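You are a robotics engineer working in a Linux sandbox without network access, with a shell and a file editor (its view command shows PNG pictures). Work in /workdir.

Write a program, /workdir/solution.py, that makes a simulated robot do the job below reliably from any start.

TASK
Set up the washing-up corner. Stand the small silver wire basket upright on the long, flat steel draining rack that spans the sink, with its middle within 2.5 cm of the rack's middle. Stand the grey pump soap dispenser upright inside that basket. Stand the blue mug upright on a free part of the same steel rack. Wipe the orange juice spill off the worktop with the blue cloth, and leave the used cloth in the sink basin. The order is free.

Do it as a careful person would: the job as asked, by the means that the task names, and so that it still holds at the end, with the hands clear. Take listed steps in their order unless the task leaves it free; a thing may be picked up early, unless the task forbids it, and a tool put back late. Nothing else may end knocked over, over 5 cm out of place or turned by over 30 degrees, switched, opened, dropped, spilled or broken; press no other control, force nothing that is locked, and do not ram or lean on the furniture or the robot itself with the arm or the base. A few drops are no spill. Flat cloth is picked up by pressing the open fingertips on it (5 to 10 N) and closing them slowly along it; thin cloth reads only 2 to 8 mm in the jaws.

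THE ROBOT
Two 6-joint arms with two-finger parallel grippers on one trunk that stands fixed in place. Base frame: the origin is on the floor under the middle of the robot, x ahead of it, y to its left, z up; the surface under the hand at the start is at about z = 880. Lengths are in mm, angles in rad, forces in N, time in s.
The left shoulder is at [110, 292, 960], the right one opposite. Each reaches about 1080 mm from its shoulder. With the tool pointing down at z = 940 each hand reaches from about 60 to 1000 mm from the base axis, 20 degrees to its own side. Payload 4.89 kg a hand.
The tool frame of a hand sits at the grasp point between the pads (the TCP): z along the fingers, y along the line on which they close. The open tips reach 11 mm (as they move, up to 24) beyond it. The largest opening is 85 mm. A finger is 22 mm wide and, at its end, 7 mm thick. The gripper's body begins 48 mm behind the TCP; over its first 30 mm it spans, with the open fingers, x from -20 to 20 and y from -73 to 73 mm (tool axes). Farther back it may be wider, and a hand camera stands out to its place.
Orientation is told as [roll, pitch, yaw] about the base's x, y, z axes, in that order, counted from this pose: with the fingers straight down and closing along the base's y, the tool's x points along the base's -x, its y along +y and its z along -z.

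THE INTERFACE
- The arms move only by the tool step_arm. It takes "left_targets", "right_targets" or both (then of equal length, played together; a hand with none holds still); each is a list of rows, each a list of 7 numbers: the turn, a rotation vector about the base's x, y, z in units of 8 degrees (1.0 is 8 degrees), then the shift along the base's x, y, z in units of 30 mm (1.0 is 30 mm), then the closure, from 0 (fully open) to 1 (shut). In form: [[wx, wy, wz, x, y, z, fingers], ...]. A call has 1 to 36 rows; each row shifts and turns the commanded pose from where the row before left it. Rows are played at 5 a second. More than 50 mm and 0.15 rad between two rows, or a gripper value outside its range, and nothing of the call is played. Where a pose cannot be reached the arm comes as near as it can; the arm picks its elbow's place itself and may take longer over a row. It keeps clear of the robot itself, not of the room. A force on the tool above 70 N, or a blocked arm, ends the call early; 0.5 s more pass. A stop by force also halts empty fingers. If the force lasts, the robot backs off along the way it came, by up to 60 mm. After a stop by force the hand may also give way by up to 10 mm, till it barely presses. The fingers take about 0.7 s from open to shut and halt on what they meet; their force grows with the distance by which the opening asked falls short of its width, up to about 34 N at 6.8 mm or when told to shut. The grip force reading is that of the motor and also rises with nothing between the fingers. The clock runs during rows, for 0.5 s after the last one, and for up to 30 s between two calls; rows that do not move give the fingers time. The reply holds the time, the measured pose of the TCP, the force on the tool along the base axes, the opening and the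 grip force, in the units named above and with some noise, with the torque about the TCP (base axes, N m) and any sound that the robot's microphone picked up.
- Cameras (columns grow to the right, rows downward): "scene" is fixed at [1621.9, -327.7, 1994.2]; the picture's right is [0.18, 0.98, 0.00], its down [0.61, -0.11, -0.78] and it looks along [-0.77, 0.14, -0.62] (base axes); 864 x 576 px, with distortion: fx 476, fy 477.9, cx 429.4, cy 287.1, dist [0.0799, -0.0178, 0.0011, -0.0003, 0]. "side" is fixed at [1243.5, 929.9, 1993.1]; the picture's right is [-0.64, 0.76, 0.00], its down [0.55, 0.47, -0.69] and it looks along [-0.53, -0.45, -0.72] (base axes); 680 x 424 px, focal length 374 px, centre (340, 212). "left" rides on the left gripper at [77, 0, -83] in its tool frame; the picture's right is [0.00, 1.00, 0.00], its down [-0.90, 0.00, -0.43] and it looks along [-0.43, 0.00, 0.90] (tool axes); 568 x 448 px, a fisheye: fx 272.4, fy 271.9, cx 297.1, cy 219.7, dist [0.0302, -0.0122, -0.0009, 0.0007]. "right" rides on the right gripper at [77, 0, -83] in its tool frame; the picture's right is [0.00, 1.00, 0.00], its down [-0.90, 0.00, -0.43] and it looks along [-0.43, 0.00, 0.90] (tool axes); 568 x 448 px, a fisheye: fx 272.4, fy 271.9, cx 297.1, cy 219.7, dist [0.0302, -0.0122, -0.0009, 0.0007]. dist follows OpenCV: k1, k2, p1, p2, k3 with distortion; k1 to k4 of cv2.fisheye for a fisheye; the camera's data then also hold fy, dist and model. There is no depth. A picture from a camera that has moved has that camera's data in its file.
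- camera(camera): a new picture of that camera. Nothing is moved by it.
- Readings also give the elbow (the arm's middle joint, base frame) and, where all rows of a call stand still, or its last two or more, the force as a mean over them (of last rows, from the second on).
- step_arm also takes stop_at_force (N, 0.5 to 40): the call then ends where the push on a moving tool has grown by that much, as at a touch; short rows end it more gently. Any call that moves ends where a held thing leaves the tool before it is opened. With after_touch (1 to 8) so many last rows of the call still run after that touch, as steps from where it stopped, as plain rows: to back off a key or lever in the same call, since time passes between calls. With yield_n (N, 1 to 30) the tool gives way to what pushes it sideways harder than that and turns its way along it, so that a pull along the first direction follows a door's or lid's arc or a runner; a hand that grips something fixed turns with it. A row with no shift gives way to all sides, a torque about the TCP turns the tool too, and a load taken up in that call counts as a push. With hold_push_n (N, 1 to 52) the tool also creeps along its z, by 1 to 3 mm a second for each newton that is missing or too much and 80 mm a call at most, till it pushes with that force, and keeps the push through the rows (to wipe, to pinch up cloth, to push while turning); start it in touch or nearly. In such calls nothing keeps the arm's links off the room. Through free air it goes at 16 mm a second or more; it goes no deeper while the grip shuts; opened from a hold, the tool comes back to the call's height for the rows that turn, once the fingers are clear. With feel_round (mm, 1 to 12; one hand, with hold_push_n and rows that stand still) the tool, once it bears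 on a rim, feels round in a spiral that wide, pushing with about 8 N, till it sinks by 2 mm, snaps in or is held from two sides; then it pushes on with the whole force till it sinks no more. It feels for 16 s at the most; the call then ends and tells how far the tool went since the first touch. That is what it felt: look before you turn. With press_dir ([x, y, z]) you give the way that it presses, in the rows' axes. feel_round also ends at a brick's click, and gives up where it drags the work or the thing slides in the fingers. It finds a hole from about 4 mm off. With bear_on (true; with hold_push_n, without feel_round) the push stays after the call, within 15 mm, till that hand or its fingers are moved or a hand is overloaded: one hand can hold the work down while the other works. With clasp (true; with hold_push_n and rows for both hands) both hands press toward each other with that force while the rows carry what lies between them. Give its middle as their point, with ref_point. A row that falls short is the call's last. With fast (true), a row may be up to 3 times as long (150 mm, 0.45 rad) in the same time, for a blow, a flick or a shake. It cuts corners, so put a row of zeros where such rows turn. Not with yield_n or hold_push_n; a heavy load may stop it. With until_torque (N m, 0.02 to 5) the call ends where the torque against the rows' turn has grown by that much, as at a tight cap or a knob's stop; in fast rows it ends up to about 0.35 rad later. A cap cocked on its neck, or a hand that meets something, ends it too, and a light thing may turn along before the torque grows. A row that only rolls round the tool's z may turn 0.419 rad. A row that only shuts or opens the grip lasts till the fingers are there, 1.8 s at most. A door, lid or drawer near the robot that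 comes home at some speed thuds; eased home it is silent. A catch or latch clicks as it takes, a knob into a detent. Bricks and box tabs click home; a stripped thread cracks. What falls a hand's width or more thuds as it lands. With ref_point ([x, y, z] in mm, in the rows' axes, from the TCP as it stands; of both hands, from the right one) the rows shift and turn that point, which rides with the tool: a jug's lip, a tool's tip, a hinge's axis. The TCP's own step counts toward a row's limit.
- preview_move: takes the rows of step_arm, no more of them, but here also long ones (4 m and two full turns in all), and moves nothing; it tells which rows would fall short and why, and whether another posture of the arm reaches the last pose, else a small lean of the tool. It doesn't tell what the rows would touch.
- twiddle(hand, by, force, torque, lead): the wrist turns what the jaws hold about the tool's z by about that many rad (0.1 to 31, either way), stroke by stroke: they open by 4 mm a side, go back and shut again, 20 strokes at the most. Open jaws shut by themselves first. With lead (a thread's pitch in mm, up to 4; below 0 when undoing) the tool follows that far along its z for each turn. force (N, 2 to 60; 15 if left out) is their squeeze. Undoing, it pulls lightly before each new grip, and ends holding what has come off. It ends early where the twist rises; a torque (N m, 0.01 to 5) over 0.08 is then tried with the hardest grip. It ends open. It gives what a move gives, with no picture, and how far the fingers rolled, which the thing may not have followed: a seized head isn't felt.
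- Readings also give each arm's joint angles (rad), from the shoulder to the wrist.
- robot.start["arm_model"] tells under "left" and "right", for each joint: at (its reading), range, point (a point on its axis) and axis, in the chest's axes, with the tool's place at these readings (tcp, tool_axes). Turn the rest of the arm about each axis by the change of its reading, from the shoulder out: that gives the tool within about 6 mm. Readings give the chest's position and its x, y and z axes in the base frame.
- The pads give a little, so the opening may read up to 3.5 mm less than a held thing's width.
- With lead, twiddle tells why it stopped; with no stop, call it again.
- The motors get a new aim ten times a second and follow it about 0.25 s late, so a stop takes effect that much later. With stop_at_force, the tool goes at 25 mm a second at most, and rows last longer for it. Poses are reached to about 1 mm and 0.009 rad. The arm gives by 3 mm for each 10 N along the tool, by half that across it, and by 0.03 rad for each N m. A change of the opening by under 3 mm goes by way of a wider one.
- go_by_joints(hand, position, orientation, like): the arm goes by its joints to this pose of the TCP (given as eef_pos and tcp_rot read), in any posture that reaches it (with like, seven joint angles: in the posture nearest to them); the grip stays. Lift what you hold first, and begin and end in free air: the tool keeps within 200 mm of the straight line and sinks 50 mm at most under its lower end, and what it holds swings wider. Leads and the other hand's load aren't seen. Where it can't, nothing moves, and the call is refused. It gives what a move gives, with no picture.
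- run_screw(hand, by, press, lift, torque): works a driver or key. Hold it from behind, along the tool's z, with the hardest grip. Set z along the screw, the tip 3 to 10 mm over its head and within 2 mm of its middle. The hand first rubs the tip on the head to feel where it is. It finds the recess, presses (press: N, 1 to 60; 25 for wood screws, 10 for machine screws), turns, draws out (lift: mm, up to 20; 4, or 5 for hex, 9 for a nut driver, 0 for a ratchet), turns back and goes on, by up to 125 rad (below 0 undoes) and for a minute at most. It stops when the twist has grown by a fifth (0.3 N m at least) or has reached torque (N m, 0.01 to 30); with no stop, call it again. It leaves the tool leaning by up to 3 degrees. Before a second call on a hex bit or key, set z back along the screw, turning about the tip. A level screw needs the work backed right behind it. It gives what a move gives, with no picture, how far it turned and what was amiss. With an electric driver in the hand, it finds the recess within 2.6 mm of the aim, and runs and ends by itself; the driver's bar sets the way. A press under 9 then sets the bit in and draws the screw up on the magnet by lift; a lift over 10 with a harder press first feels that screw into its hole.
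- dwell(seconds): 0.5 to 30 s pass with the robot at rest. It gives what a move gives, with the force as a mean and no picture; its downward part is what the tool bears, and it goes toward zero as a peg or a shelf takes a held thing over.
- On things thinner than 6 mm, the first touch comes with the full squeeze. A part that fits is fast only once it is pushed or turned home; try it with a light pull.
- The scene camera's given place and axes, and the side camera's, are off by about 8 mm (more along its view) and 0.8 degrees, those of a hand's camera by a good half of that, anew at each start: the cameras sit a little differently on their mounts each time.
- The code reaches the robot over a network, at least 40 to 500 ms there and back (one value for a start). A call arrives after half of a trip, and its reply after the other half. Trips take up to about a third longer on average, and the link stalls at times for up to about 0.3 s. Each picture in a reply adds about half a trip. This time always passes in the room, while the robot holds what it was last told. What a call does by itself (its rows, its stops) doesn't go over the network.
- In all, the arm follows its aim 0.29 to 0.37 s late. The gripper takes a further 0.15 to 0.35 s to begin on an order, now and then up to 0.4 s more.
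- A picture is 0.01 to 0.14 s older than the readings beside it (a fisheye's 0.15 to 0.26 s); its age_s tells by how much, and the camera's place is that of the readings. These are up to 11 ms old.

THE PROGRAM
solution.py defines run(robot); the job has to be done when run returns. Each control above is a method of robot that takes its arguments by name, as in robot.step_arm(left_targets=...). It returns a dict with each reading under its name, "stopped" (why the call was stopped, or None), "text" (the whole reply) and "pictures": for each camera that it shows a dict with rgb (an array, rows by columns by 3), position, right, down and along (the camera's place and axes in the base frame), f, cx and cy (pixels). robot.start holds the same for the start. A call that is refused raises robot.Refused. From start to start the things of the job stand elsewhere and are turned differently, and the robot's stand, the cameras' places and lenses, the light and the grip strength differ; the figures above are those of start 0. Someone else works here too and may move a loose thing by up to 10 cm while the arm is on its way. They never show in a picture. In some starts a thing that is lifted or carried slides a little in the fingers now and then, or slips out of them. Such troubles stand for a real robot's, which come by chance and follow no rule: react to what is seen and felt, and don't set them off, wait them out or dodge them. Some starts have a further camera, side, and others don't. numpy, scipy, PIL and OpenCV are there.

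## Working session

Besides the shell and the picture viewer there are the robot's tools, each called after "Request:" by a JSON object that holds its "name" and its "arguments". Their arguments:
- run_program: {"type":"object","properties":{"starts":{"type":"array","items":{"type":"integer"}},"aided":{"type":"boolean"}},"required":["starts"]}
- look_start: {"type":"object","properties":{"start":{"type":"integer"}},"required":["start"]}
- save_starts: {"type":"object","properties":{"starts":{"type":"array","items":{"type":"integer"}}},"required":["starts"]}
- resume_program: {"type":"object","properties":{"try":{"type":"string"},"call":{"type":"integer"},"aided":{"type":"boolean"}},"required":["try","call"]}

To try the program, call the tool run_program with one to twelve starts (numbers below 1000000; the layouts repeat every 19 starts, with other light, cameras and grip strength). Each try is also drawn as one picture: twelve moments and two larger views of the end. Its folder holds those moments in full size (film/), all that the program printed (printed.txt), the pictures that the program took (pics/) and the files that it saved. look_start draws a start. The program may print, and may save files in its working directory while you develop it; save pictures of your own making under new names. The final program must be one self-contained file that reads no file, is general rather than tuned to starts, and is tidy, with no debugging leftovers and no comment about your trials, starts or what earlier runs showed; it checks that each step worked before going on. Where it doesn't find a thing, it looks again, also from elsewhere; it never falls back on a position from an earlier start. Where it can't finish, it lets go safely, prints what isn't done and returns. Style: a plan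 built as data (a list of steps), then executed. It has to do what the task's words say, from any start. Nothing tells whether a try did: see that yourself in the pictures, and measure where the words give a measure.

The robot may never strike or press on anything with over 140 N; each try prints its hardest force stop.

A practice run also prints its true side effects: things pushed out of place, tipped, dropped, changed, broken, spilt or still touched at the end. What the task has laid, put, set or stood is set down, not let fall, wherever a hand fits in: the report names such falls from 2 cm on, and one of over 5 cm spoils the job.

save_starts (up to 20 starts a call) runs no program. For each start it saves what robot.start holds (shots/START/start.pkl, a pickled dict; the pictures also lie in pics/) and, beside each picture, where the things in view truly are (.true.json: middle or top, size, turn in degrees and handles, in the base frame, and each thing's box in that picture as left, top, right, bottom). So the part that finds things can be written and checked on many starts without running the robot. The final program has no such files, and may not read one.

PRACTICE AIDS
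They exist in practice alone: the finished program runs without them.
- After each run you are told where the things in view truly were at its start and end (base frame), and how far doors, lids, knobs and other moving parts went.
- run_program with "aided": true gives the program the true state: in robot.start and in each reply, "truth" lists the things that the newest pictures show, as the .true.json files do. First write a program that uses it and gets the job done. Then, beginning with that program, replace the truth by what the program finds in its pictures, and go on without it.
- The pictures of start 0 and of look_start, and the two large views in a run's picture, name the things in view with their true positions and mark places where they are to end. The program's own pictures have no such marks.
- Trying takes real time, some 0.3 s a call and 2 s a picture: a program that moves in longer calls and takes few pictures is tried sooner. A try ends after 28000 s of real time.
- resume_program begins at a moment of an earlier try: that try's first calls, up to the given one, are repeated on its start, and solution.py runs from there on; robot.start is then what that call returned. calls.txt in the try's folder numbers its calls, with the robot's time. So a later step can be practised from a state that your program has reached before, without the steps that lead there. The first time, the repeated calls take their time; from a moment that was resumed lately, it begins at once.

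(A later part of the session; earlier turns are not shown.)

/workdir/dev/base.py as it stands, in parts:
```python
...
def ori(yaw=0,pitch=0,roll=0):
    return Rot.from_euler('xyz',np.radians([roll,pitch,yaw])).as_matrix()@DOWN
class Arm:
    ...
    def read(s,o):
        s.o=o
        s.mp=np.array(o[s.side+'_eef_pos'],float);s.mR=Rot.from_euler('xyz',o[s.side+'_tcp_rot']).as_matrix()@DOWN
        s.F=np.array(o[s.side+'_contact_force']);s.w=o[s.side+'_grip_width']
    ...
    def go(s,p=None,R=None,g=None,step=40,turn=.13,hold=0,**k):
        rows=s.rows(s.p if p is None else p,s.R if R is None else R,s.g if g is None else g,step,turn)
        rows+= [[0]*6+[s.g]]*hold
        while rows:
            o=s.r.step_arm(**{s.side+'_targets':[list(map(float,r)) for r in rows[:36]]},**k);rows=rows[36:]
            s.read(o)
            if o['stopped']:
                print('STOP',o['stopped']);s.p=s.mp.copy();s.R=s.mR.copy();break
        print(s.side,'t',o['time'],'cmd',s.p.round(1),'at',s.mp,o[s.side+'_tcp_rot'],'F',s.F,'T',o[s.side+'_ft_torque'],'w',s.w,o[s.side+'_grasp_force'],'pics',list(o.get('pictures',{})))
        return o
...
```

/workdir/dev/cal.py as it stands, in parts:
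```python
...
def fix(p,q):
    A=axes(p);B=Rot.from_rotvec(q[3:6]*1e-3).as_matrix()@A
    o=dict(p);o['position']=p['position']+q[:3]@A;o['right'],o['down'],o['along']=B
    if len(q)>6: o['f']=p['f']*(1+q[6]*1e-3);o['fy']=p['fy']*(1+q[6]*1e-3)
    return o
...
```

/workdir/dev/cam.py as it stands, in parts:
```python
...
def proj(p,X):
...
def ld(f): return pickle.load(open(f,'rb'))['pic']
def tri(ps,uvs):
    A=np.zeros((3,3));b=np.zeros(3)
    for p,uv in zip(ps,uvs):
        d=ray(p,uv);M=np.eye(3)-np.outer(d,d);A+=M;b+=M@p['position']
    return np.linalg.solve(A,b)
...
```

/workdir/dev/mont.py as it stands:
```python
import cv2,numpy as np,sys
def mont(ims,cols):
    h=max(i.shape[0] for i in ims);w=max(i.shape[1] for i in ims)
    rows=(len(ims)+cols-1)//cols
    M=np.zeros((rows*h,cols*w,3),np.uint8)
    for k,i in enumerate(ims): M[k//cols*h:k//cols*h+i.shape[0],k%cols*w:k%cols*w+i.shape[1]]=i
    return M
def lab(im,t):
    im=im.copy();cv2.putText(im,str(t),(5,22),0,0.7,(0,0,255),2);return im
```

View /workdir/v/a.png

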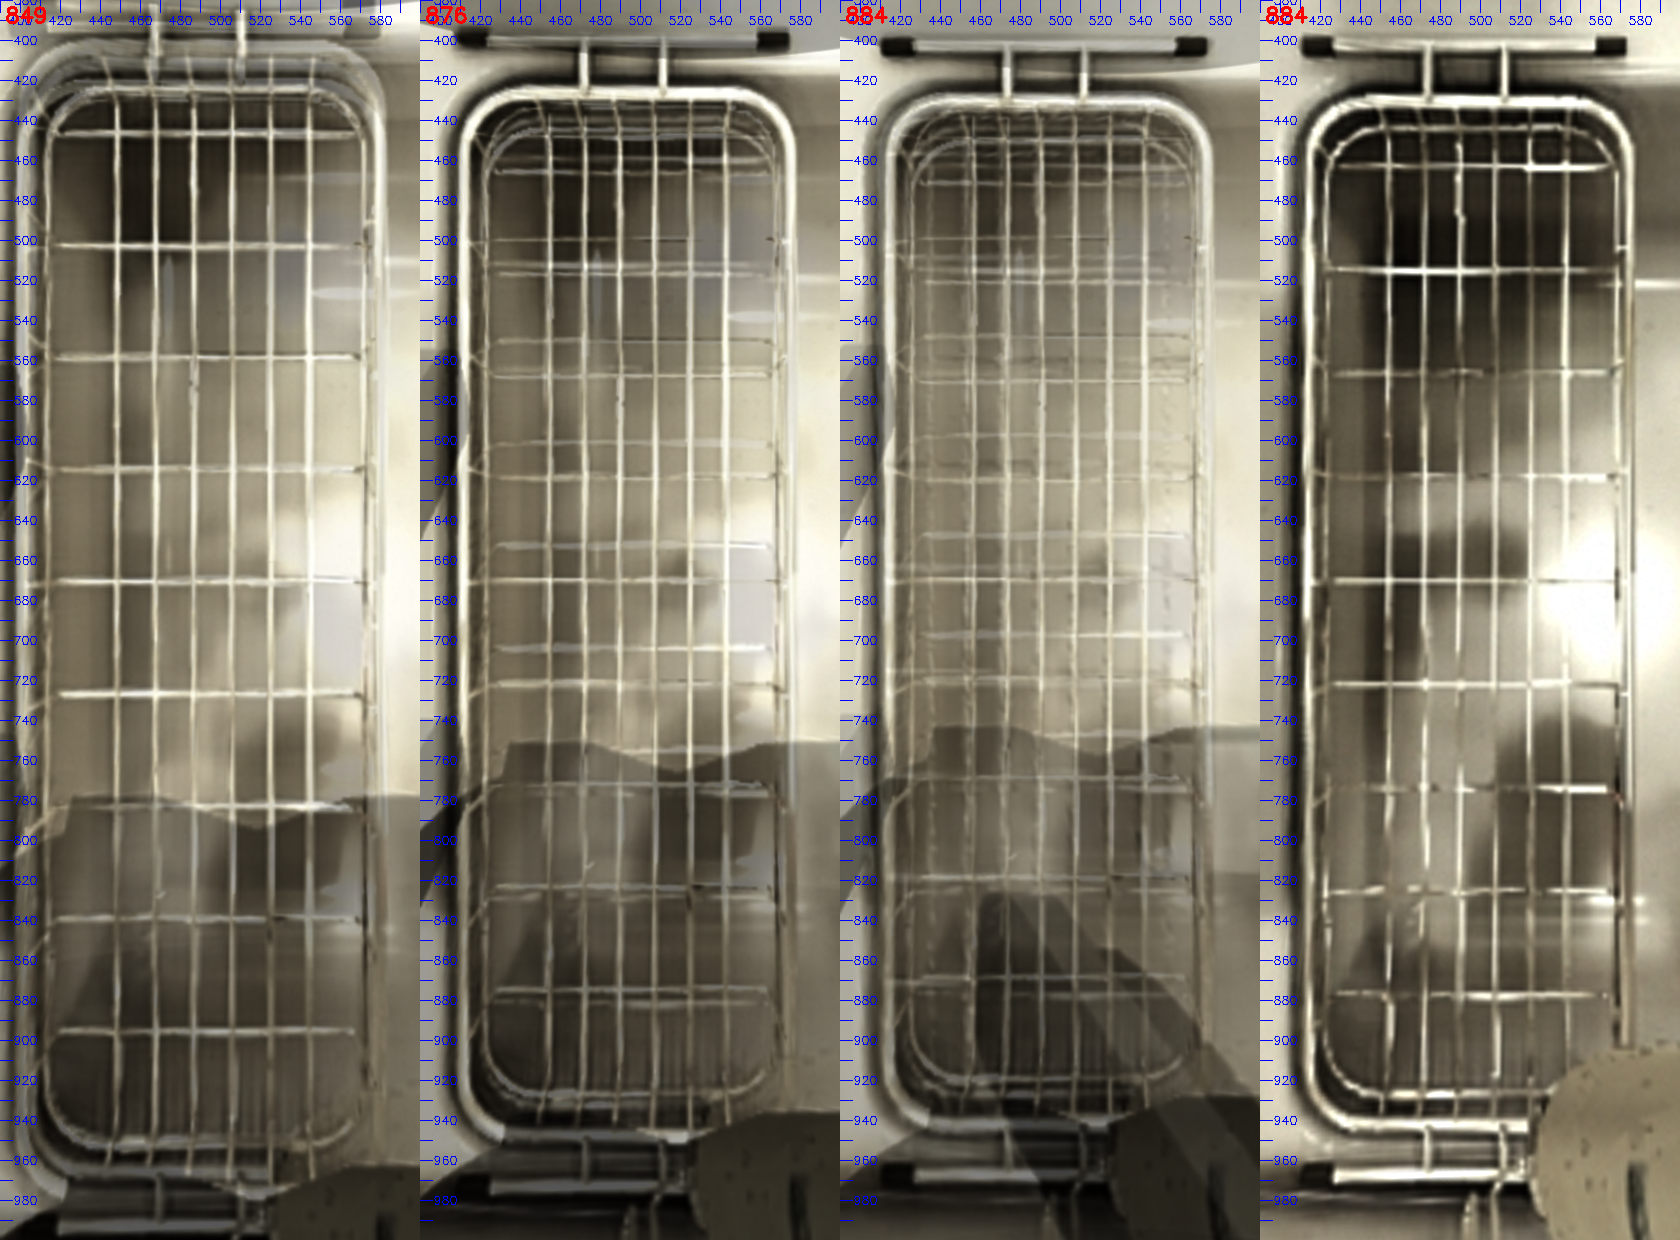

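View /workdir/v/b.png

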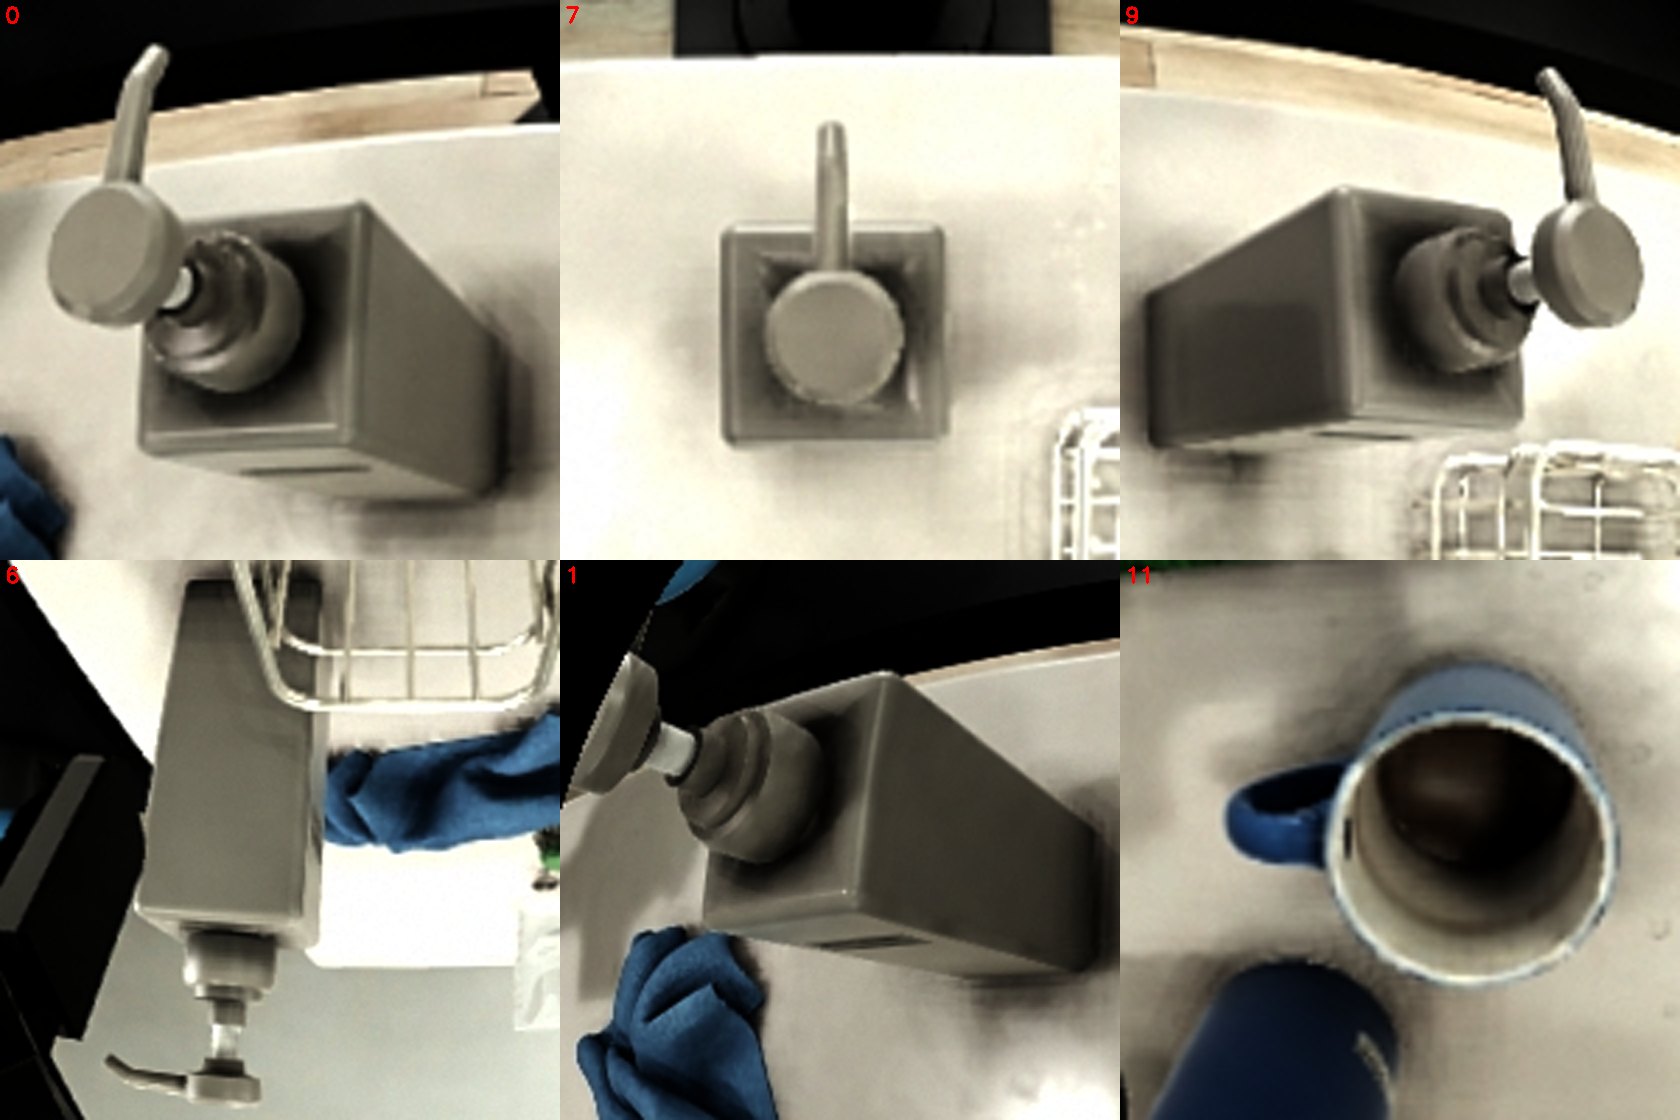

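```bash
cd /workdir; cat > dev/t4.py <<'E'
from cal import *
from mont import *
from scipy.optimize import minimize
from scipy.ndimage import map_coordinates
q=np.load('dev/q4.npy')
P=[fix(ld(f'runs/002_start4/e{k:02d}.pkl'),q) for k in range(17)]
def u(k,x,y):
    x0,y0,s,ox,oy={0:(110,70,4,0,0),7:(225,135,4,560,0),9:(390,70,4,1120,0),6:(150,205,2.8,0,560),1:(0,40,2.8,560,560)}[k]
    return [x0+(x-ox+.5)/s-.5,y0+(y-oy+.5)/s-.5]
for name,pts in dict(c1={0:(362,203),7:(944,227),1:(886,674),6:(137,908)},c2={0:(350,445),7:(944,438),1:(860,908),6:(303,920)},
   head={0:(106,256),7:(835,337),9:(1597,264)},noz={0:(158,47),7:(831,123),9:(1547,70),6:(107,1058)},foot={0:(495,487),1:(1088,968)}).items():
    print(name,tri([P[k] for k in pts],[u(k,*v) for k,v in pts.items()]).round(1))
def ring(a,b,r,z,step=2):
    pts=[]
    for sx,sy,a0 in ((1,1,0),(-1,1,90),(-1,-1,180),(1,-1,270)):
        t=np.radians(a0+np.linspace(0,90,9));pts+=list(np.c_[sx*(a-r)+r*np.cos(t),sy*(b-r)+r*np.sin(t),0*t+z])
    pts=np.array(pts+pts[:1]);s=np.r_[0,np.cumsum(np.linalg.norm(np.diff(pts,axis=0),axis=1))]
    t=np.linspace(0,s[-1],160,endpoint=False)
    return np.stack([np.interp(t,s,pts[:,k]) for k in range(3)],1)
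def en(p,s):
    g=cv2.cvtColor(p['rgb'],cv2.COLOR_RGB2GRAY).astype(np.float32);g=cv2.GaussianBlur(g,(0,0),.6)
    gx=cv2.Sobel(g,5,1,0)/8;gy=cv2.Sobel(g,5,0,1)/8;m=np.hypot(gx,gy)
    return cv2.GaussianBlur(m/(m+6),(0,0),s)
for init in ([435,118,37,73,14,965],[435,118,36,71,14,943],[435,118,34,68,14,905]):
    x=np.array(init,float)
    for s in (2,1.2):
        E={k:en(P[k],s) for k in range(7)}
        f=lambda x:-sum(map_coordinates(E[k],proj(P[k],ring(x[2],x[3],x[4],x[5])+[x[0],x[1],0]).T[::-1],order=1).mean() for k in E)
        x=minimize(f,x,method='Nelder-Mead',options=dict(initial_simplex=x+np.r_[np.zeros((1,6)),np.eye(6)*2],xatol=.02)).x
    print(x.round(1),f(x))
    for k in (1,3,6):
        im=P[k].setdefault('d',cv2.resize(P[k]['rgb'][...,::-1],None,fx=3,fy=3,interpolation=cv2.INTER_CUBIC))
        for a in proj(P[k],ring(x[2],x[3],x[4],x[5])+[x[0],x[1],0]): cv2.circle(im,tuple(np.round(a*3+1).astype(int)),1,(0,0,255),-1)
cv2.imwrite('v/a.png',mont([P[1]['d'][400:950,580:1280],P[3]['d'][400:950,350:1080],P[6]['d'][100:850,560:1260]],2))
E
python3 dev/t4.py
```

```text
c1 [ 342.8   -4.5 1018.4]
c2 [ 398.4   -4.3 1018.5]
head [ 370.4  -31.3 1079.4]
noz [ 325.7  -31.6 1071.2]
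foot [396.3  -4.2 881.8]
[434.7 116.2  34.2  68.9   8.3 965. ] -4.1842256
[434.7 116.8  37.2  70.   14.  947.7] -4.3162565
[435.  117.2  35.1  67.8  13.7 906.3] -4.1416984
```

View /workdir/v/a.png

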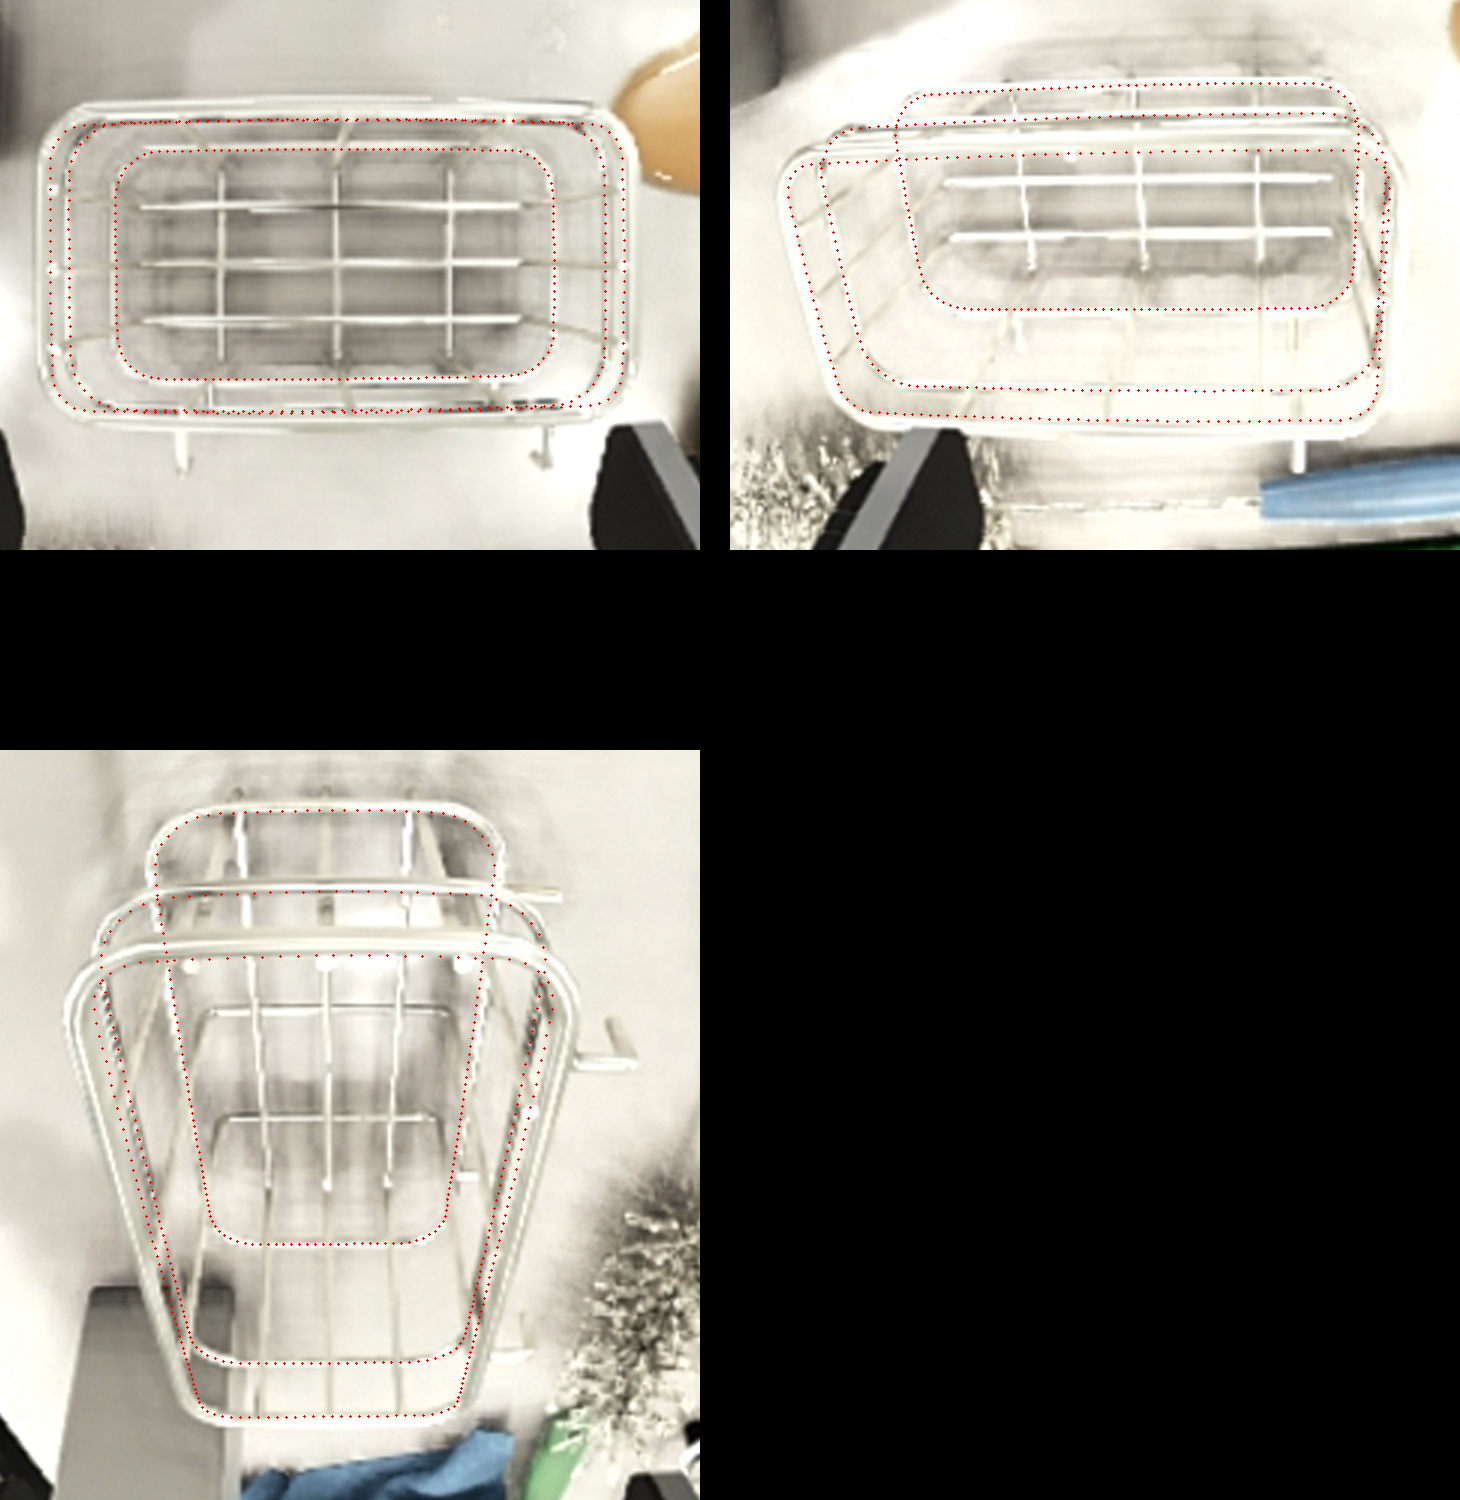

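```bash
cd /workdir; python3 - <<'E'
s=open('dev/base.py').read()
s=s.replace("""        rows=s.rows(s.p if p is None else p,s.R if R is None else R,s.g if g is None else g,step,turn)
""","""        tp=s.p if p is None else np.array(p,float);tR=s.R if R is None else R
        if p is not None or R is not None: s.p=s.mp.copy();s.R=s.mR.copy()
        rows=s.rows(tp,tR,s.g if g is None else g,step,turn)
""")
s=s.replace(",'pics',list(o.get('pictures',{})))",",[l for l in o['text'].split('\\n') if not l.startswith(('left_','right_','chest','time','left j','right j'))])")
s+='''
def tr(o,*names):
    for t in o.get('truth') or []:
        if t['name'] in names: print('   TRUE',{k:v for k,v in t.items() if k!='box'})
'''
open('dev/base.py','w').write(s)
E
cat dev/base.py > solution.py; cat >> solution.py <<'E'
def run(robot):
    L=Arm(robot,'left');Rr=Arm(robot,'right')
    T={t['name']:t for t in robot.start['truth']}
    Rr.go([330,-680,1280])
    k=[0]
    def snap(*n):
        o=L.snap('e%02d'%k[0]);k[0]+=1;tr(o,*n);return o
    b=np.array(T['wire sponge basket']['top'])+[0,35,0];rk=np.array(T['wire draining rack']['top']);d=np.array(T['soap dispenser']['centre']);m=np.array(T['mug']['centre']);c=np.array(T['dish cloth']['centre']);sk=np.array(T['sink']['top'])
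    B='wire sponge basket';D='soap dispenser'
    L.go([b[0]+37,b[1],1200],ori(-90),g=.55);L.go([b[0]+37,b[1],1020],hold=1);snap(B)
    L.go([b[0]+37,b[1],957],step=20,stop_at_force=8);L.go(g=1);L.go(hold=3);snap(B)
    L.go([b[0]+37,b[1],1030],step=20,hold=3);snap(B)
    L.go([rk[0]-100,rk[1]-100,1030],ori(-45),step=30);L.go([rk[0],rk[1]+37,1020],ori(0),step=30);L.go([rk[0],rk[1]+37,950],step=20,hold=3);snap(B)
    L.go([rk[0],rk[1]+37,915],step=3,stop_at_force=3);L.go(hold=3);L.go(g=.6);snap(B)
    L.go([rk[0],rk[1]+37,1100],step=25,g=.6);L.go([rk[0],rk[1],1120],ori(0,15),g=0,hold=2);snap(B)
    # dispenser
    R=ori(-90,-45);z=R[:,2];g=np.array([d[0],d[1],998])
    L.go([d[0],d[1]+200,1200],R);L.go(g-90*z,hold=1);snap(D)
    L.go(g,step=20,stop_at_force=8);snap(D);L.go(g=1);L.go(hold=3);snap(D)
    L.go(g+[0,0,70],step=20,hold=3);snap(D,'soap pump')
    L.go([rk[0]-150,rk[1]-150,1100],ori(-45,-45),step=30);L.go([rk[0]+35,rk[1],1085],ori(0,-45),step=30,hold=2);snap(D,B)
    L.go([rk[0]+35,rk[1],960],step=5,stop_at_force=5);L.go(hold=3);snap(D,B);L.go(g=0)
    L.go(L.mp-90*L.R[:,2],step=20);snap(D,B)
    L.go([rk[0]-100,rk[1]-50,1200],ori(0,0));
    # mug
    L.go([m[0],m[1]+9+37,1200],g=.55);L.go([m[0],m[1]+9+37,1030],hold=1);snap('mug')
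    L.go([m[0],m[1]+9+37,965],step=20,stop_at_force=8);L.go(g=1);L.go(hold=3);snap('mug')
    L.go([m[0],m[1]+9+37,1015],step=20,hold=3);snap('mug')
    L.go([rk[0]-160,rk[1]-60,1015],step=30);L.go([rk[0]-160,rk[1]+37,1015],step=30);L.go([rk[0]-160,rk[1]+37,955],step=20,hold=3)
    L.go([rk[0]-160,rk[1]+37,920],step=3,stop_at_force=4);L.go(hold=3);L.go(g=.6);snap('mug')
    L.go([rk[0]-160,rk[1]+37,1150],step=25,hold=2);snap('mug',B,D)
    # cloth
    L.go([c[0],c[1],1150],g=0,hold=2);snap('dish cloth')
    L.go([c[0],c[1],950]);L.go([c[0],c[1],885],step=5,stop_at_force=6);L.go(hold=3);snap('dish cloth')
E
```

```text
(no output)
```

Request:
{"name": "run_program", "arguments": {"starts": [1], "aided": true}}

```text
start 1: the program ran to its end; ended at 106 s after 65 calls; force stops 0; side effects: dish cloth is still touched; dish cloth was laid on the spill, not wiped over it; picture: runs/003_start1/film.png
truly, at the start (base frame, mm): wire sponge basket top [325.0, 111.0, 884.0], turned -90.0 degrees; wire draining rack top [687.0, 545.0, 849.0], turned -90.0 degrees; soap dispenser middle [370.0, 20.0, 959.0], turned -90.0 degrees; mug middle [770.0, 302.0, 927.0], turned -90.0 degrees; dish cloth middle [449.0, -184.0, 896.0], its own corners [[412.0, -139.0, 881.0], [379.0, -215.0, 881.0], [521.0, -233.0, 881.0], [525.0, -63.0, 892.0]], 29% lying open; sink top [590.0, 880.0, 683.0], turned -90.0 degrees; soap pump middle [366.0, 20.0, 1073.0], slid to -0.0 (shut 0.0, open 12.0); pump collar middle [370.0, 20.0, 973.0], turned -90.0 degrees; sponge middle [510.0, 350.0, 896.0]; steel flask middle [867.0, 630.0, 1021.0], turned -89.0 degrees; outer shelf hook middle [837.0, 708.0, 1036.0], slid to 0.0 (shut 0.0, open -15.0); inner shelf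 hook middle [837.0, 748.0, 1036.0], slid to 0.0 (shut 0.0, open -40.0); bottle brush middle [553.0, 150.0, 912.0], turned -90.0 degrees; dish brush middle [557.0, -180.0, 900.0], turned -91.0 degrees; spout seal middle [878.0, 743.0, 1027.0], turned -90.0 degrees; scouring pad middle [645.0, 245.0, 885.0], turned -86.0 degrees
truly, at the end (base frame, mm): wire sponge basket top [731.0, 516.0, 854.0], turned -3.0 degrees; wire draining rack top [687.0, 541.0, 849.0], turned -90.0 degrees; soap dispenser middle [725.0, 515.0, 934.0], turned 5.0 degrees; mug middle [529.0, 552.0, 897.0], turned -88.0 degrees; dish cloth middle [449.0, -185.0, 893.0], its own corners [[412.0, -139.0, 881.0], [376.0, -238.0, 881.0], [523.0, -234.0, 881.0], [528.0, -66.0, 893.0]], 29% lying open; sink top [590.0, 880.0, 683.0], turned -90.0 degrees; dish brush middle [557.0, -180.0, 900.0], turned -91.0 degrees; teaspoon middle [560.0, -405.0, 887.0], turned -82.0 degrees; tumbler middle [692.0, -300.0, 950.0], turned -90.0 degrees; top drawer middle [488.0, -475.0, 766.0], slid to 0.0 (shut 0.0, open 475.0); tumbler middle [692.0, -395.0, 950.0], turned -90.0 degrees; dish rack middle [775.0, -260.0, 943.0], turned -90.0 degrees; side plate middle [690.0, 60.0, 890.0], turned -90.0 degrees; bottle brush middle [553.0, 150.0, 912.0], turned -90.0 degrees; second drawer middle [488.0, -475.0, 625.0], slid to 0.0 (shut 0.0, open 475.0); measuring jug middle [605.0, -600.0, 952.0], turned -90.0 degrees
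truly, parts that move: soap pump slides from 0 (shut) to 12 (open) mm: -0 at the start, -0 to -0 on the way, -0 at the end; outer shelf hook slides from 0 (shut) to -15 (open) mm: 0 at the start, 0 to 0 on the way, 0 at the end; inner shelf hook slides from 0 (shut) to -40 (open) mm: 0 at the start, 0 to 0 on the way, 0 at the end; bottle holder slides from 0 (shut) to 350 (open) mm: 0.1 at the start, 0.1 to 0.1 on the way, 0.1 at the end; yellow spout cover turns from 0 (shut) to 176 (open) degrees: -0 at the start, -0 to -0 on the way, -0 at the end; green spout cover turns from 0 (shut) to 176 (open) degrees: 175.9 at the start, 175.9 to 175.9 on the way, 175.9 at the end; yellow cover release button slides from 0 (shut) to 3 (open) mm: -0 at the start, -0 to -0 on the way, -0 at the end; spray bottle trigger turns from 0 (shut) to 20 (open) degrees: -0 at the start, -0 to -0 on the way, -0 at the end
2] [0.037, -0.007, -0.002] F [-0.3 -0.4 -4.1] T [0.06, 0.02, 0.02] w 6.6 32.0 []
left t 90.8 cmd [529.1 589.4 971.4] at [528.8 589.3 972.2] [0.037, -0.007, -0.002] F [0.1 0.3 0.8] T [0.0, 0.02, -0.02] w 34.1 0.1 []
   TRUE {'name': 'mug', 'centre': [529.0, 552.0, 897.0], 'size': [116.0, 78.0, 95.0], 'yaw': -88.0, 'tilt': 0, 'foot_top_z': [850.0, 945.0], 'handles': [[531.0, 498.0, 905.0]]}
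left t 93.6 cmd [ 527.  582. 1150.] at [ 527.2  582.9 1149. ] [0.037, -0.007, -0.002] F [-1.2 -0.9  0.2] T [0.04, -0.01, 0.01] w 34.2 0.0 []
   TRUE {'name': 'wire sponge basket', 'top': [731.0, 516.0, 854.0], 'size': [60.0, 66.0], 'yaw': -3.0}
   TRUE {'name': 'soap dispenser', 'centre': [725.0, 515.0, 934.0], 'size': [58.0, 58.0, 158.0], 'yaw': 5.0, 'tilt': 0, 'foot_top_z': [855.0, 1013.0]}
   TRUE {'name': 'mug', 'centre': [529.0, 552.0, 897.0], 'size': [116.0, 78.0, 95.0], 'yaw': -88.0, 'tilt': 0, 'foot_top_z': [850.0, 945.0], 'handles': [[531.0, 498.0, 905.0]]}
left t 99.0 cmd [ 449. -184. 1150.] at [ 449.3 -182.5 1150.5] [0.031, -0.009, 0.0] F [ 0.2 -0.3 -0.6] T [-0.02, 0.01, -0.04] w 85.4 0.1 []
   TRUE {'name': 'dish cloth', 'centre': [449.0, -184.0, 896.0], 'corners': [[541.0, -248.0, 888.0], [525.0, -63.0, 892.0], [370.0, -155.0, 881.0], [415.0, -276.0, 887.0]], 'top_z': 929.0, 'own_corners': [[412.0, -139.0, 881.0], [379.0, -215.0, 881.0], [521.0, -233.0, 881.0], [525.0, -63.0, 892.0]], 'lies_open': 0.29}
left t 101.0 cmd [ 449. -184.  950.] at [ 447.5 -183.1  950.9] [0.031, -0.009, 0.0] F [-0.7  0.   0. ] T [0.02, 0.03, -0.03] w 85.4 0.2 []
STOP stopped in row 14 (left hand): the force on the tool changed by as much as was asked; the commanded pose now lies on the row's line, as far along as the tool got
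left t 104.5 cmd [ 450.  -186.4  895.7] at [ 450.  -186.4  895.7] [0.03, -0.005, -0.007] F [0.3 0.9 1.8] T [-0.04, -0.01, 0.0] w 85.4 0.5 ["stopped in row 14 (left hand): the force on the tool changed by as much as was asked; the commanded pose now lies on the row's line, as far along as the tool got"]
left t 106.0 cmd [ 450.  -186.4  895.7] at [ 449.7 -185.9  895.8] [0.033, -0.003, -0.007] F [ 1.3 -0.5  2.6] T [-0.09, -0.02, 0.03] w 85.4 0.6 []
   TRUE {'name': 'dish cloth', 'centre': [449.0, -185.0, 893.0], 'corners': [[541.0, -251.0, 888.0], [528.0, -66.0, 893.0], [370.0, -155.0, 881.0], [416.0, -272.0, 884.0]], 'top_z': 925.0, 'own_corners': [[412.0, -139.0, 881.0], [376.0, -238.0, 881.0], [523.0, -234.0, 881.0], [528.0, -66.0, 893.0]], 'lies_open': 0.29}
```

```bash
cd /workdir; cut -c1-330 runs/003_start1/printed.txt | sed 's/"stopped in row.*//' | head -62; python3 -c "
import sys,pickle,glob;sys.path.insert(0,'dev')
from mont import *
g=lambda k:lab(pickle.load(open(f'runs/003_start1/e{k:02d}.pkl','rb'))['pic']['rgb'][...,::-1],k)
cv2.imwrite('v/a.png',cv2.resize(mont([g(k) for k in range(16)],4),None,fx=.8,fy=.8,interpolation=cv2.INTER_AREA))
"
```

```text
right t 4.3 cmd [ 330. -680. 1280.] at [ 329.7 -680.7 1277.9] [0.002, -0.002, 0.0] F [-0.4 -0.6 -0.2] T [0.06, 0.03, -0.02] w 85.1 0.1 []
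left t 7.7 cmd [ 362.  146. 1200.] at [ 361.7  148.7 1198.6] [0.0, 0.005, -1.569] F [ 0.7 -1.   0.4] T [0.04, 0.03, -0.04] w 38.3 0.0 []
left t 9.6 cmd [ 362.  146. 1020.] at [ 362.1  144.2 1021.9] [0.0, -0.003, -1.569] F [ 0.1  0.5 -0.2] T [-0.04, 0.0, 0.0] w 38.3 0.1 []
   TRUE {'name': 'wire sponge basket', 'top': [325.0, 111.0, 884.0], 'size': [60.0, 66.0], 'yaw': -90.0}
left t 13.0 cmd [362. 146. 957.] at [363.  145.4 957.2] [0.002, -0.003, -1.569] F [ 0.2 -0.2 -0.8] T [0.01, 0.01, 0.01] w 38.3 0.0 []
left t 14.5 cmd [362. 146. 957.] at [362.4 145.1 958.3] [-0.01, -0.004, -1.576] F [-1.8  0.   3.9] T [0.0, 0.37, 0.03] w 5.8 30.6 []
left t 16.0 cmd [362. 146. 957.] at [362.4 145.1 958.3] [-0.01, -0.004, -1.576] F [-0.8 -0.6  3.8] T [0.0, 0.38, 0.04] w 5.8 30.3 []
   TRUE {'name': 'wire sponge basket', 'top': [328.0, 111.0, 884.0], 'size': [60.0, 66.0], 'yaw': -90.0}
left t 18.2 cmd [ 362.  146. 1030.] at [ 362.   147.4 1028.2] [0.01, 0.0, -1.569] F [-0.7  1.1 -1.7] T [-0.01, 0.01, -0.01] w 6.1 30.8 []
   TRUE {'name': 'wire sponge basket', 'top': [330.0, 117.0, 948.0], 'size': [60.0, 66.0], 'yaw': -90.0}
left t 21.6 cmd [ 587.  445. 1030.] at [ 588.3  443.7 1032.2] [0.002, 0.007, -0.791] F [ 0.4 -0.4 -0.8] T [0.02, -0.03, 0.03] w 6.1 30.3 []
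left t 23.9 cmd [ 687.  582. 1020.] at [ 685.2  583.6 1017.3] [0.0, -0.005, 0.004] F [ 0.5  0.  -1.5] T [0.02, 0.01, -0.03] w 6.1 30.1 []
left t 26.0 cmd [687. 582. 950.] at [685.6 580.5 949.9] [-0.003, 0.002, 0.004] F [ 0.1 -0.6 -0.5] T [0.0, 0.0, 0.02] w 6.1 30.5 []
   TRUE {'name': 'wire sponge basket', 'top': [716.0, 548.0, 870.0], 'size': [60.0, 66.0], 'yaw': 0.0}
STOP stopped in row 8 (left hand): the force on the tool changed by as much as was asked; the commanded pose now lies on the row's line, as far along as the tool got
left t 28.2 cmd [687.7 582.1 934.4] at [687.7 582.1 934.4] [-0.003, 0.002, 0.004] F [ 0.4 -1.6  0.5] T [0.0, 0.03, 0.03] w 5.5 30.7 [
left t 29.7 cmd [687.7 582.1 934.4] at [688.3 582.4 934.8] [-0.002, -0.002, -0.004] F [-0.1  0.5 -0.5] T [0.0, 0.02, 0.01] w 5.5 30.1 []
left t 31.2 cmd [687.7 582.1 934.4] at [688.3 582.4 934.9] [-0.002, -0.002, -0.004] F [-0.1 -0.3  0.5] T [0.01, 0.01, -0.01] w 34.1 0.1 []
   TRUE {'name': 'wire sponge basket', 'top': [718.0, 549.0, 854.0], 'size': [60.0, 66.0], 'yaw': 0.0}
left t 33.4 cmd [ 687.  582. 1100.] at [ 686.8  581.4 1100.6] [-0.004, 0.002, 0.007] F [ 0.1  0.5 -0.7] T [0.01, 0.03, 0.0] w 34.1 0.1 []
left t 34.9 cmd [ 687.  545. 1120.] at [ 687.4  546.7 1119.6] [0.005, 0.26, -0.004] F [ 0.3 -0.3 -0.9] T [-0.02, -0.04, 0.0] w 84.6 0.2 []
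   TRUE {'name': 'wire sponge basket', 'top': [718.0, 549.0, 854.0], 'size': [60.0, 66.0], 'yaw': 0.0}
left t 38.7 cmd [ 370.  220. 1200.] at [ 367.7  219.3 1200.5] [-0.002, -0.784, -1.569] F [-0.6  0.1 -0.5] T [0.02, -0.01, 0.03] w 84.6 0.1 []
left t 40.6 cmd [ 370.    83.6 1061.6] at [ 369.2   82.7 1060.6] [-0.005, -0.784, -1.569] F [ 0.6 -0.6 -0.4] T [-0.02, -0.03, 0.04] w 84.6 0.2 []
   TRUE {'name': 'soap dispenser', 'centre': [370.0, 20.0, 959.0], 'size': [58.0, 58.0, 158.0], 'yaw': -90.0, 'tilt': 0, 'foot_top_z': [880.0, 1038.0]}
left t 45.0 cmd [370.  20. 998.] at [372.6  20.7 998.7] [0.0, -0.791, -1.571] F [ 0.2 -0.2 -0.3] T [0.01, -0.01, 0.01] w 84.6 0.1 []
   TRUE {'name': 'soap dispenser', 'centre': [370.0, 20.0, 959.0], 'size': [58.0, 58.0, 158.0], 'yaw': -90.0, 'tilt': 0, 'foot_top_z': [880.0, 1038.0]}
left t 47.3 cmd [370.  20. 998.] at [372.1  20.6 998.8] [-0.002, -0.791, -1.571] F [-0.1  0.9  0.1] T [0.03, -0.01, 0.02] w 60.0 31.7 []
left t 48.8 cmd [370.  20. 998.] at [372.1  20.6 998.8] [-0.002, -0.791, -1.571] F [0.1 0.2 0.3] T [-0.03, -0.04, 0.0] w 60.0 31.3 []
   TRUE {'name': 'soap dispenser', 'centre': [372.0, 18.0, 959.0], 'size': [58.0, 58.0, 158.0], 'yaw': -90.0, 'tilt': 0, 'foot_top_z': [880.0, 1038.0]}
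left t 51.0 cmd [ 370.   20. 1068.] at [ 370.1   19.6 1067.7] [0.007, -0.787, -1.576] F [ 0.  -0.7 -2.6] T [-0.02, 0.02, 0.0] w 60.0 31.1 []
   TRUE {'name': 'soap dispenser', 'centre': [370.0, 17.0, 1028.0], 'size': [58.0, 58.0, 158.0], 'yaw': -90.0, 'tilt': 0, 'foot_top_z': [949.0, 1107.0]}
   TRUE {'name': 'soap pump', 'centre': [366.0, 17.0, 1142.0], 'handles': [[370.0, 16.0, 1150.0]], 'moves': 'slides', 'axis': [0.01, 0.0, -1.0], 'now': -0.0, 'shut_open': [0.0, 12.0]}
left t 55.5 cmd [ 537.  395. 1100.] at [ 535.3  394.4 1099.8] [-0.002, -0.779, -0.78] F [ 1.   0.2 -2.3] T [-0.01, 0.01, -0.02] w 58.7 31.1 []
left t 58.4 cmd [ 722.  545. 1085.] at [ 721.6  545.6 1085.8] [0.0, -0.789, -0.001] F [-0.1  0.2 -1.8] T [-0.01, 0.02, 0.02] w 58.7 31.7 []
   TRUE {'name': 'wire sponge basket', 'top': [718.0, 549.0, 854.0], 'size': [60.0, 66.0], 'yaw': 0.0}
   TRUE {'name': 'soap dispenser', 'centre': [725.0, 546.0, 1043.0], 'size': [58.0, 58.0, 158.0], 'yaw': 0.0, 'tilt': 2, 'foot_top_z': [963.0, 1123.0]}
STOP stopped in row 9 (left hand): the force on the tool changed by as much as was asked; the commanded pose now lies on the row's line, as far along as the tool got
left t 60.8 cmd [ 722.7  544.8 1057.2] at [ 722.7  544.8 1057.2] [0.002, -0.794, -0.002] F [-0.2  0.6 -3.1] T [0.01, 0.02, 0.0] w 58.7 31.0 [
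left t 62.3 cmd [ 722.7  544.8 1057.2] at [ 722.9  544.9 1057.6] [-0.003, -0.787, 0.002] F [ 0.2 -0.4 -2.4] T [0.0, -0.02, -0.01] w 58.7 31.1 []
   TRUE {'name': 'wire sponge basket', 'top': [725.0, 547.0, 854.0], 'size': [60.0, 66.0], 'yaw': 0.0}
   TRUE {'name': 'soap dispenser', 'centre': [727.0, 545.0, 1015.0], 'size': [58.0, 58.0, 158.0], 'yaw': 0.0, 'tilt': 2, 'foot_top_z': [935.0, 1095.0]}
left t 63.9 cmd [ 722.7  544.8 1057.2] at [ 722.8  544.9 1057.9] [-0.005, -0.787, 0.002] F [-0.9  1.   0.6] T [-0.03, 0.02, -0.03] w 85.5 0.3 []
left t 65.6 cmd [ 658.6  544.8 1121. ] at [ 658.8  544.7 1121.1] [0.009, -0.791, -0.007] F [-0.2 -0.2  0.2] T [-0.01, 0.01, -0.03] w 84.8 0.0 []
   TRUE {'name': 'wire sponge basket', 'top': [731.0, 521.0, 854.0], 'size': [60.0, 66.0], 'yaw': -3.0}
   TRUE {'name': 'soap dispenser', 'centre': [724.0, 520.0, 934.0], 'size': [58.0, 58.0, 158.0], 'yaw': 4.0, 'tilt': 0, 'foot_top_z': [855.0, 1013.0]}
left t 67.8 cmd [ 587.  495. 1200.] at [ 587.  495. 1198.] [0.002, -0.005, 0.0] F [-0.3  0.4 -1.1] T [0.01, -0.02, 0.02] w 84.8 0.0 []
left t 69.9 cmd [ 770.  348. 1200.] at [ 767.5  347.4 1203. ] [-0.002, 0.004, 0.002] F [-0.4  0.2 -0.2] T [0.0, -0.04, -0.01] w 38.1 0.1 []
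left t 71.9 cmd [ 770.  348. 1030.] at [ 771.8  349.2 1029.8] [-0.004, -0.004, 0.001] F [-0.2  0.5  0.1] T [-0.03, -0.06, -0.01] w 38.1 0.1 []
   TRUE {'name': 'mug', 'centre': [770.0, 302.0, 927.0], 'size': [116.0, 78.0, 95.0], 'yaw': -90.0, 'tilt': 0, 'foot_top_z': [880.0, 975.0], 'handles': [[770.0, 248.0, 935.0]]}
left t 75.3 cmd [770. 348. 965.] at [770.  346.7 963.7] [0.005, 0.002, 0.002] F [ 0.2 -0.6 -0.7] T [0.0, -0.02, 0.0] w 38.1 0.1 []
left t 76.8 cmd [770. 348. 965.] at [770.  346.6 964.5] [-0.002, 0.002, 0.002] F [1.  0.7 2.7] T [-0.11, 0.01, -0.05] w 6.5 32.2 []
left t 78.3 cmd [770. 348. 965.] at [770.  346.5 964.5] [-0.004, 0.002, 0.002] F [-0.9  1.   2.9] T [-0.15, 0.03, 0.01] w 6.5 32.3 []
   TRUE {'name': 'mug', 'centre': [770.0, 293.0, 928.0], 'size': [116.0, 78.0, 95.0], 'yaw': -90.0, 'tilt': 1, 'foot_top_z': [880.0, 976.0], 'handles': [[770.0, 239.0, 935.0]]}
left t 80.3 cmd [ 770.  348. 1015.] at [ 770.8  348.9 1014.7] [0.007, 0.002, 0.0] F [ 0.2 -0.3 -2.7] T [0.02, -0.03, 0.01] w 7.7 32.4 []
   TRUE {'name': 'mug', 'centre': [771.0, 318.0, 930.0], 'size': [116.0, 78.0, 95.0], 'yaw': -89.0, 'tilt': 24, 'foot_top_z': [862.0, 997.0], 'handles': [[772.0, 266.0, 915.0]]}
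left t 83.1 cmd [ 527.  485. 1015.] at [ 524.9  483.6 1014. ] [-0.006, 0.0, 0.0] F [ 0.6  0.  -2.8] T [0.1, -0.01, 0.0] w 7.7 31.8 []
left t 84.7 cmd [ 527.  582. 1015.] at [ 527.9  583.5 1013.8] [0.005, -0.004, 0.0] F [-0.1  0.5 -3.4] T [0.05, -0.01, 0.01] w 7.7 32.0 []
left t 86.6 cmd [527. 582. 955.] at [528.  588.  973.6] [0.031, -0.005, -0.002] F [-2.3 14.4 39.6] T [0.5, 0.09, -0.11] w 6.6 32.2 []
STOP stopped in row 3 (left hand): the force on the tool changed by as much as was asked; the commanded pose now lies on the row's line, as far along as the tool got
left t 87.8 cmd [529.1 589.4 971.4] at [529.1 589.4 971.4] [0.035, -0.007, -0.002] F [ 0.  -0.4 -3. ] T [0.08, -0.04, -0.05] w 6.6 32.0 [
left t 89.3 cmd [529.1 589.4 971.4] at [528.8 589.3 972.2] [0.037, -0.007, -0.002] F [-0.3 -0.4 -4.1] T [0.06, 0.02, 0.02] w 6.6 32.0 []
```

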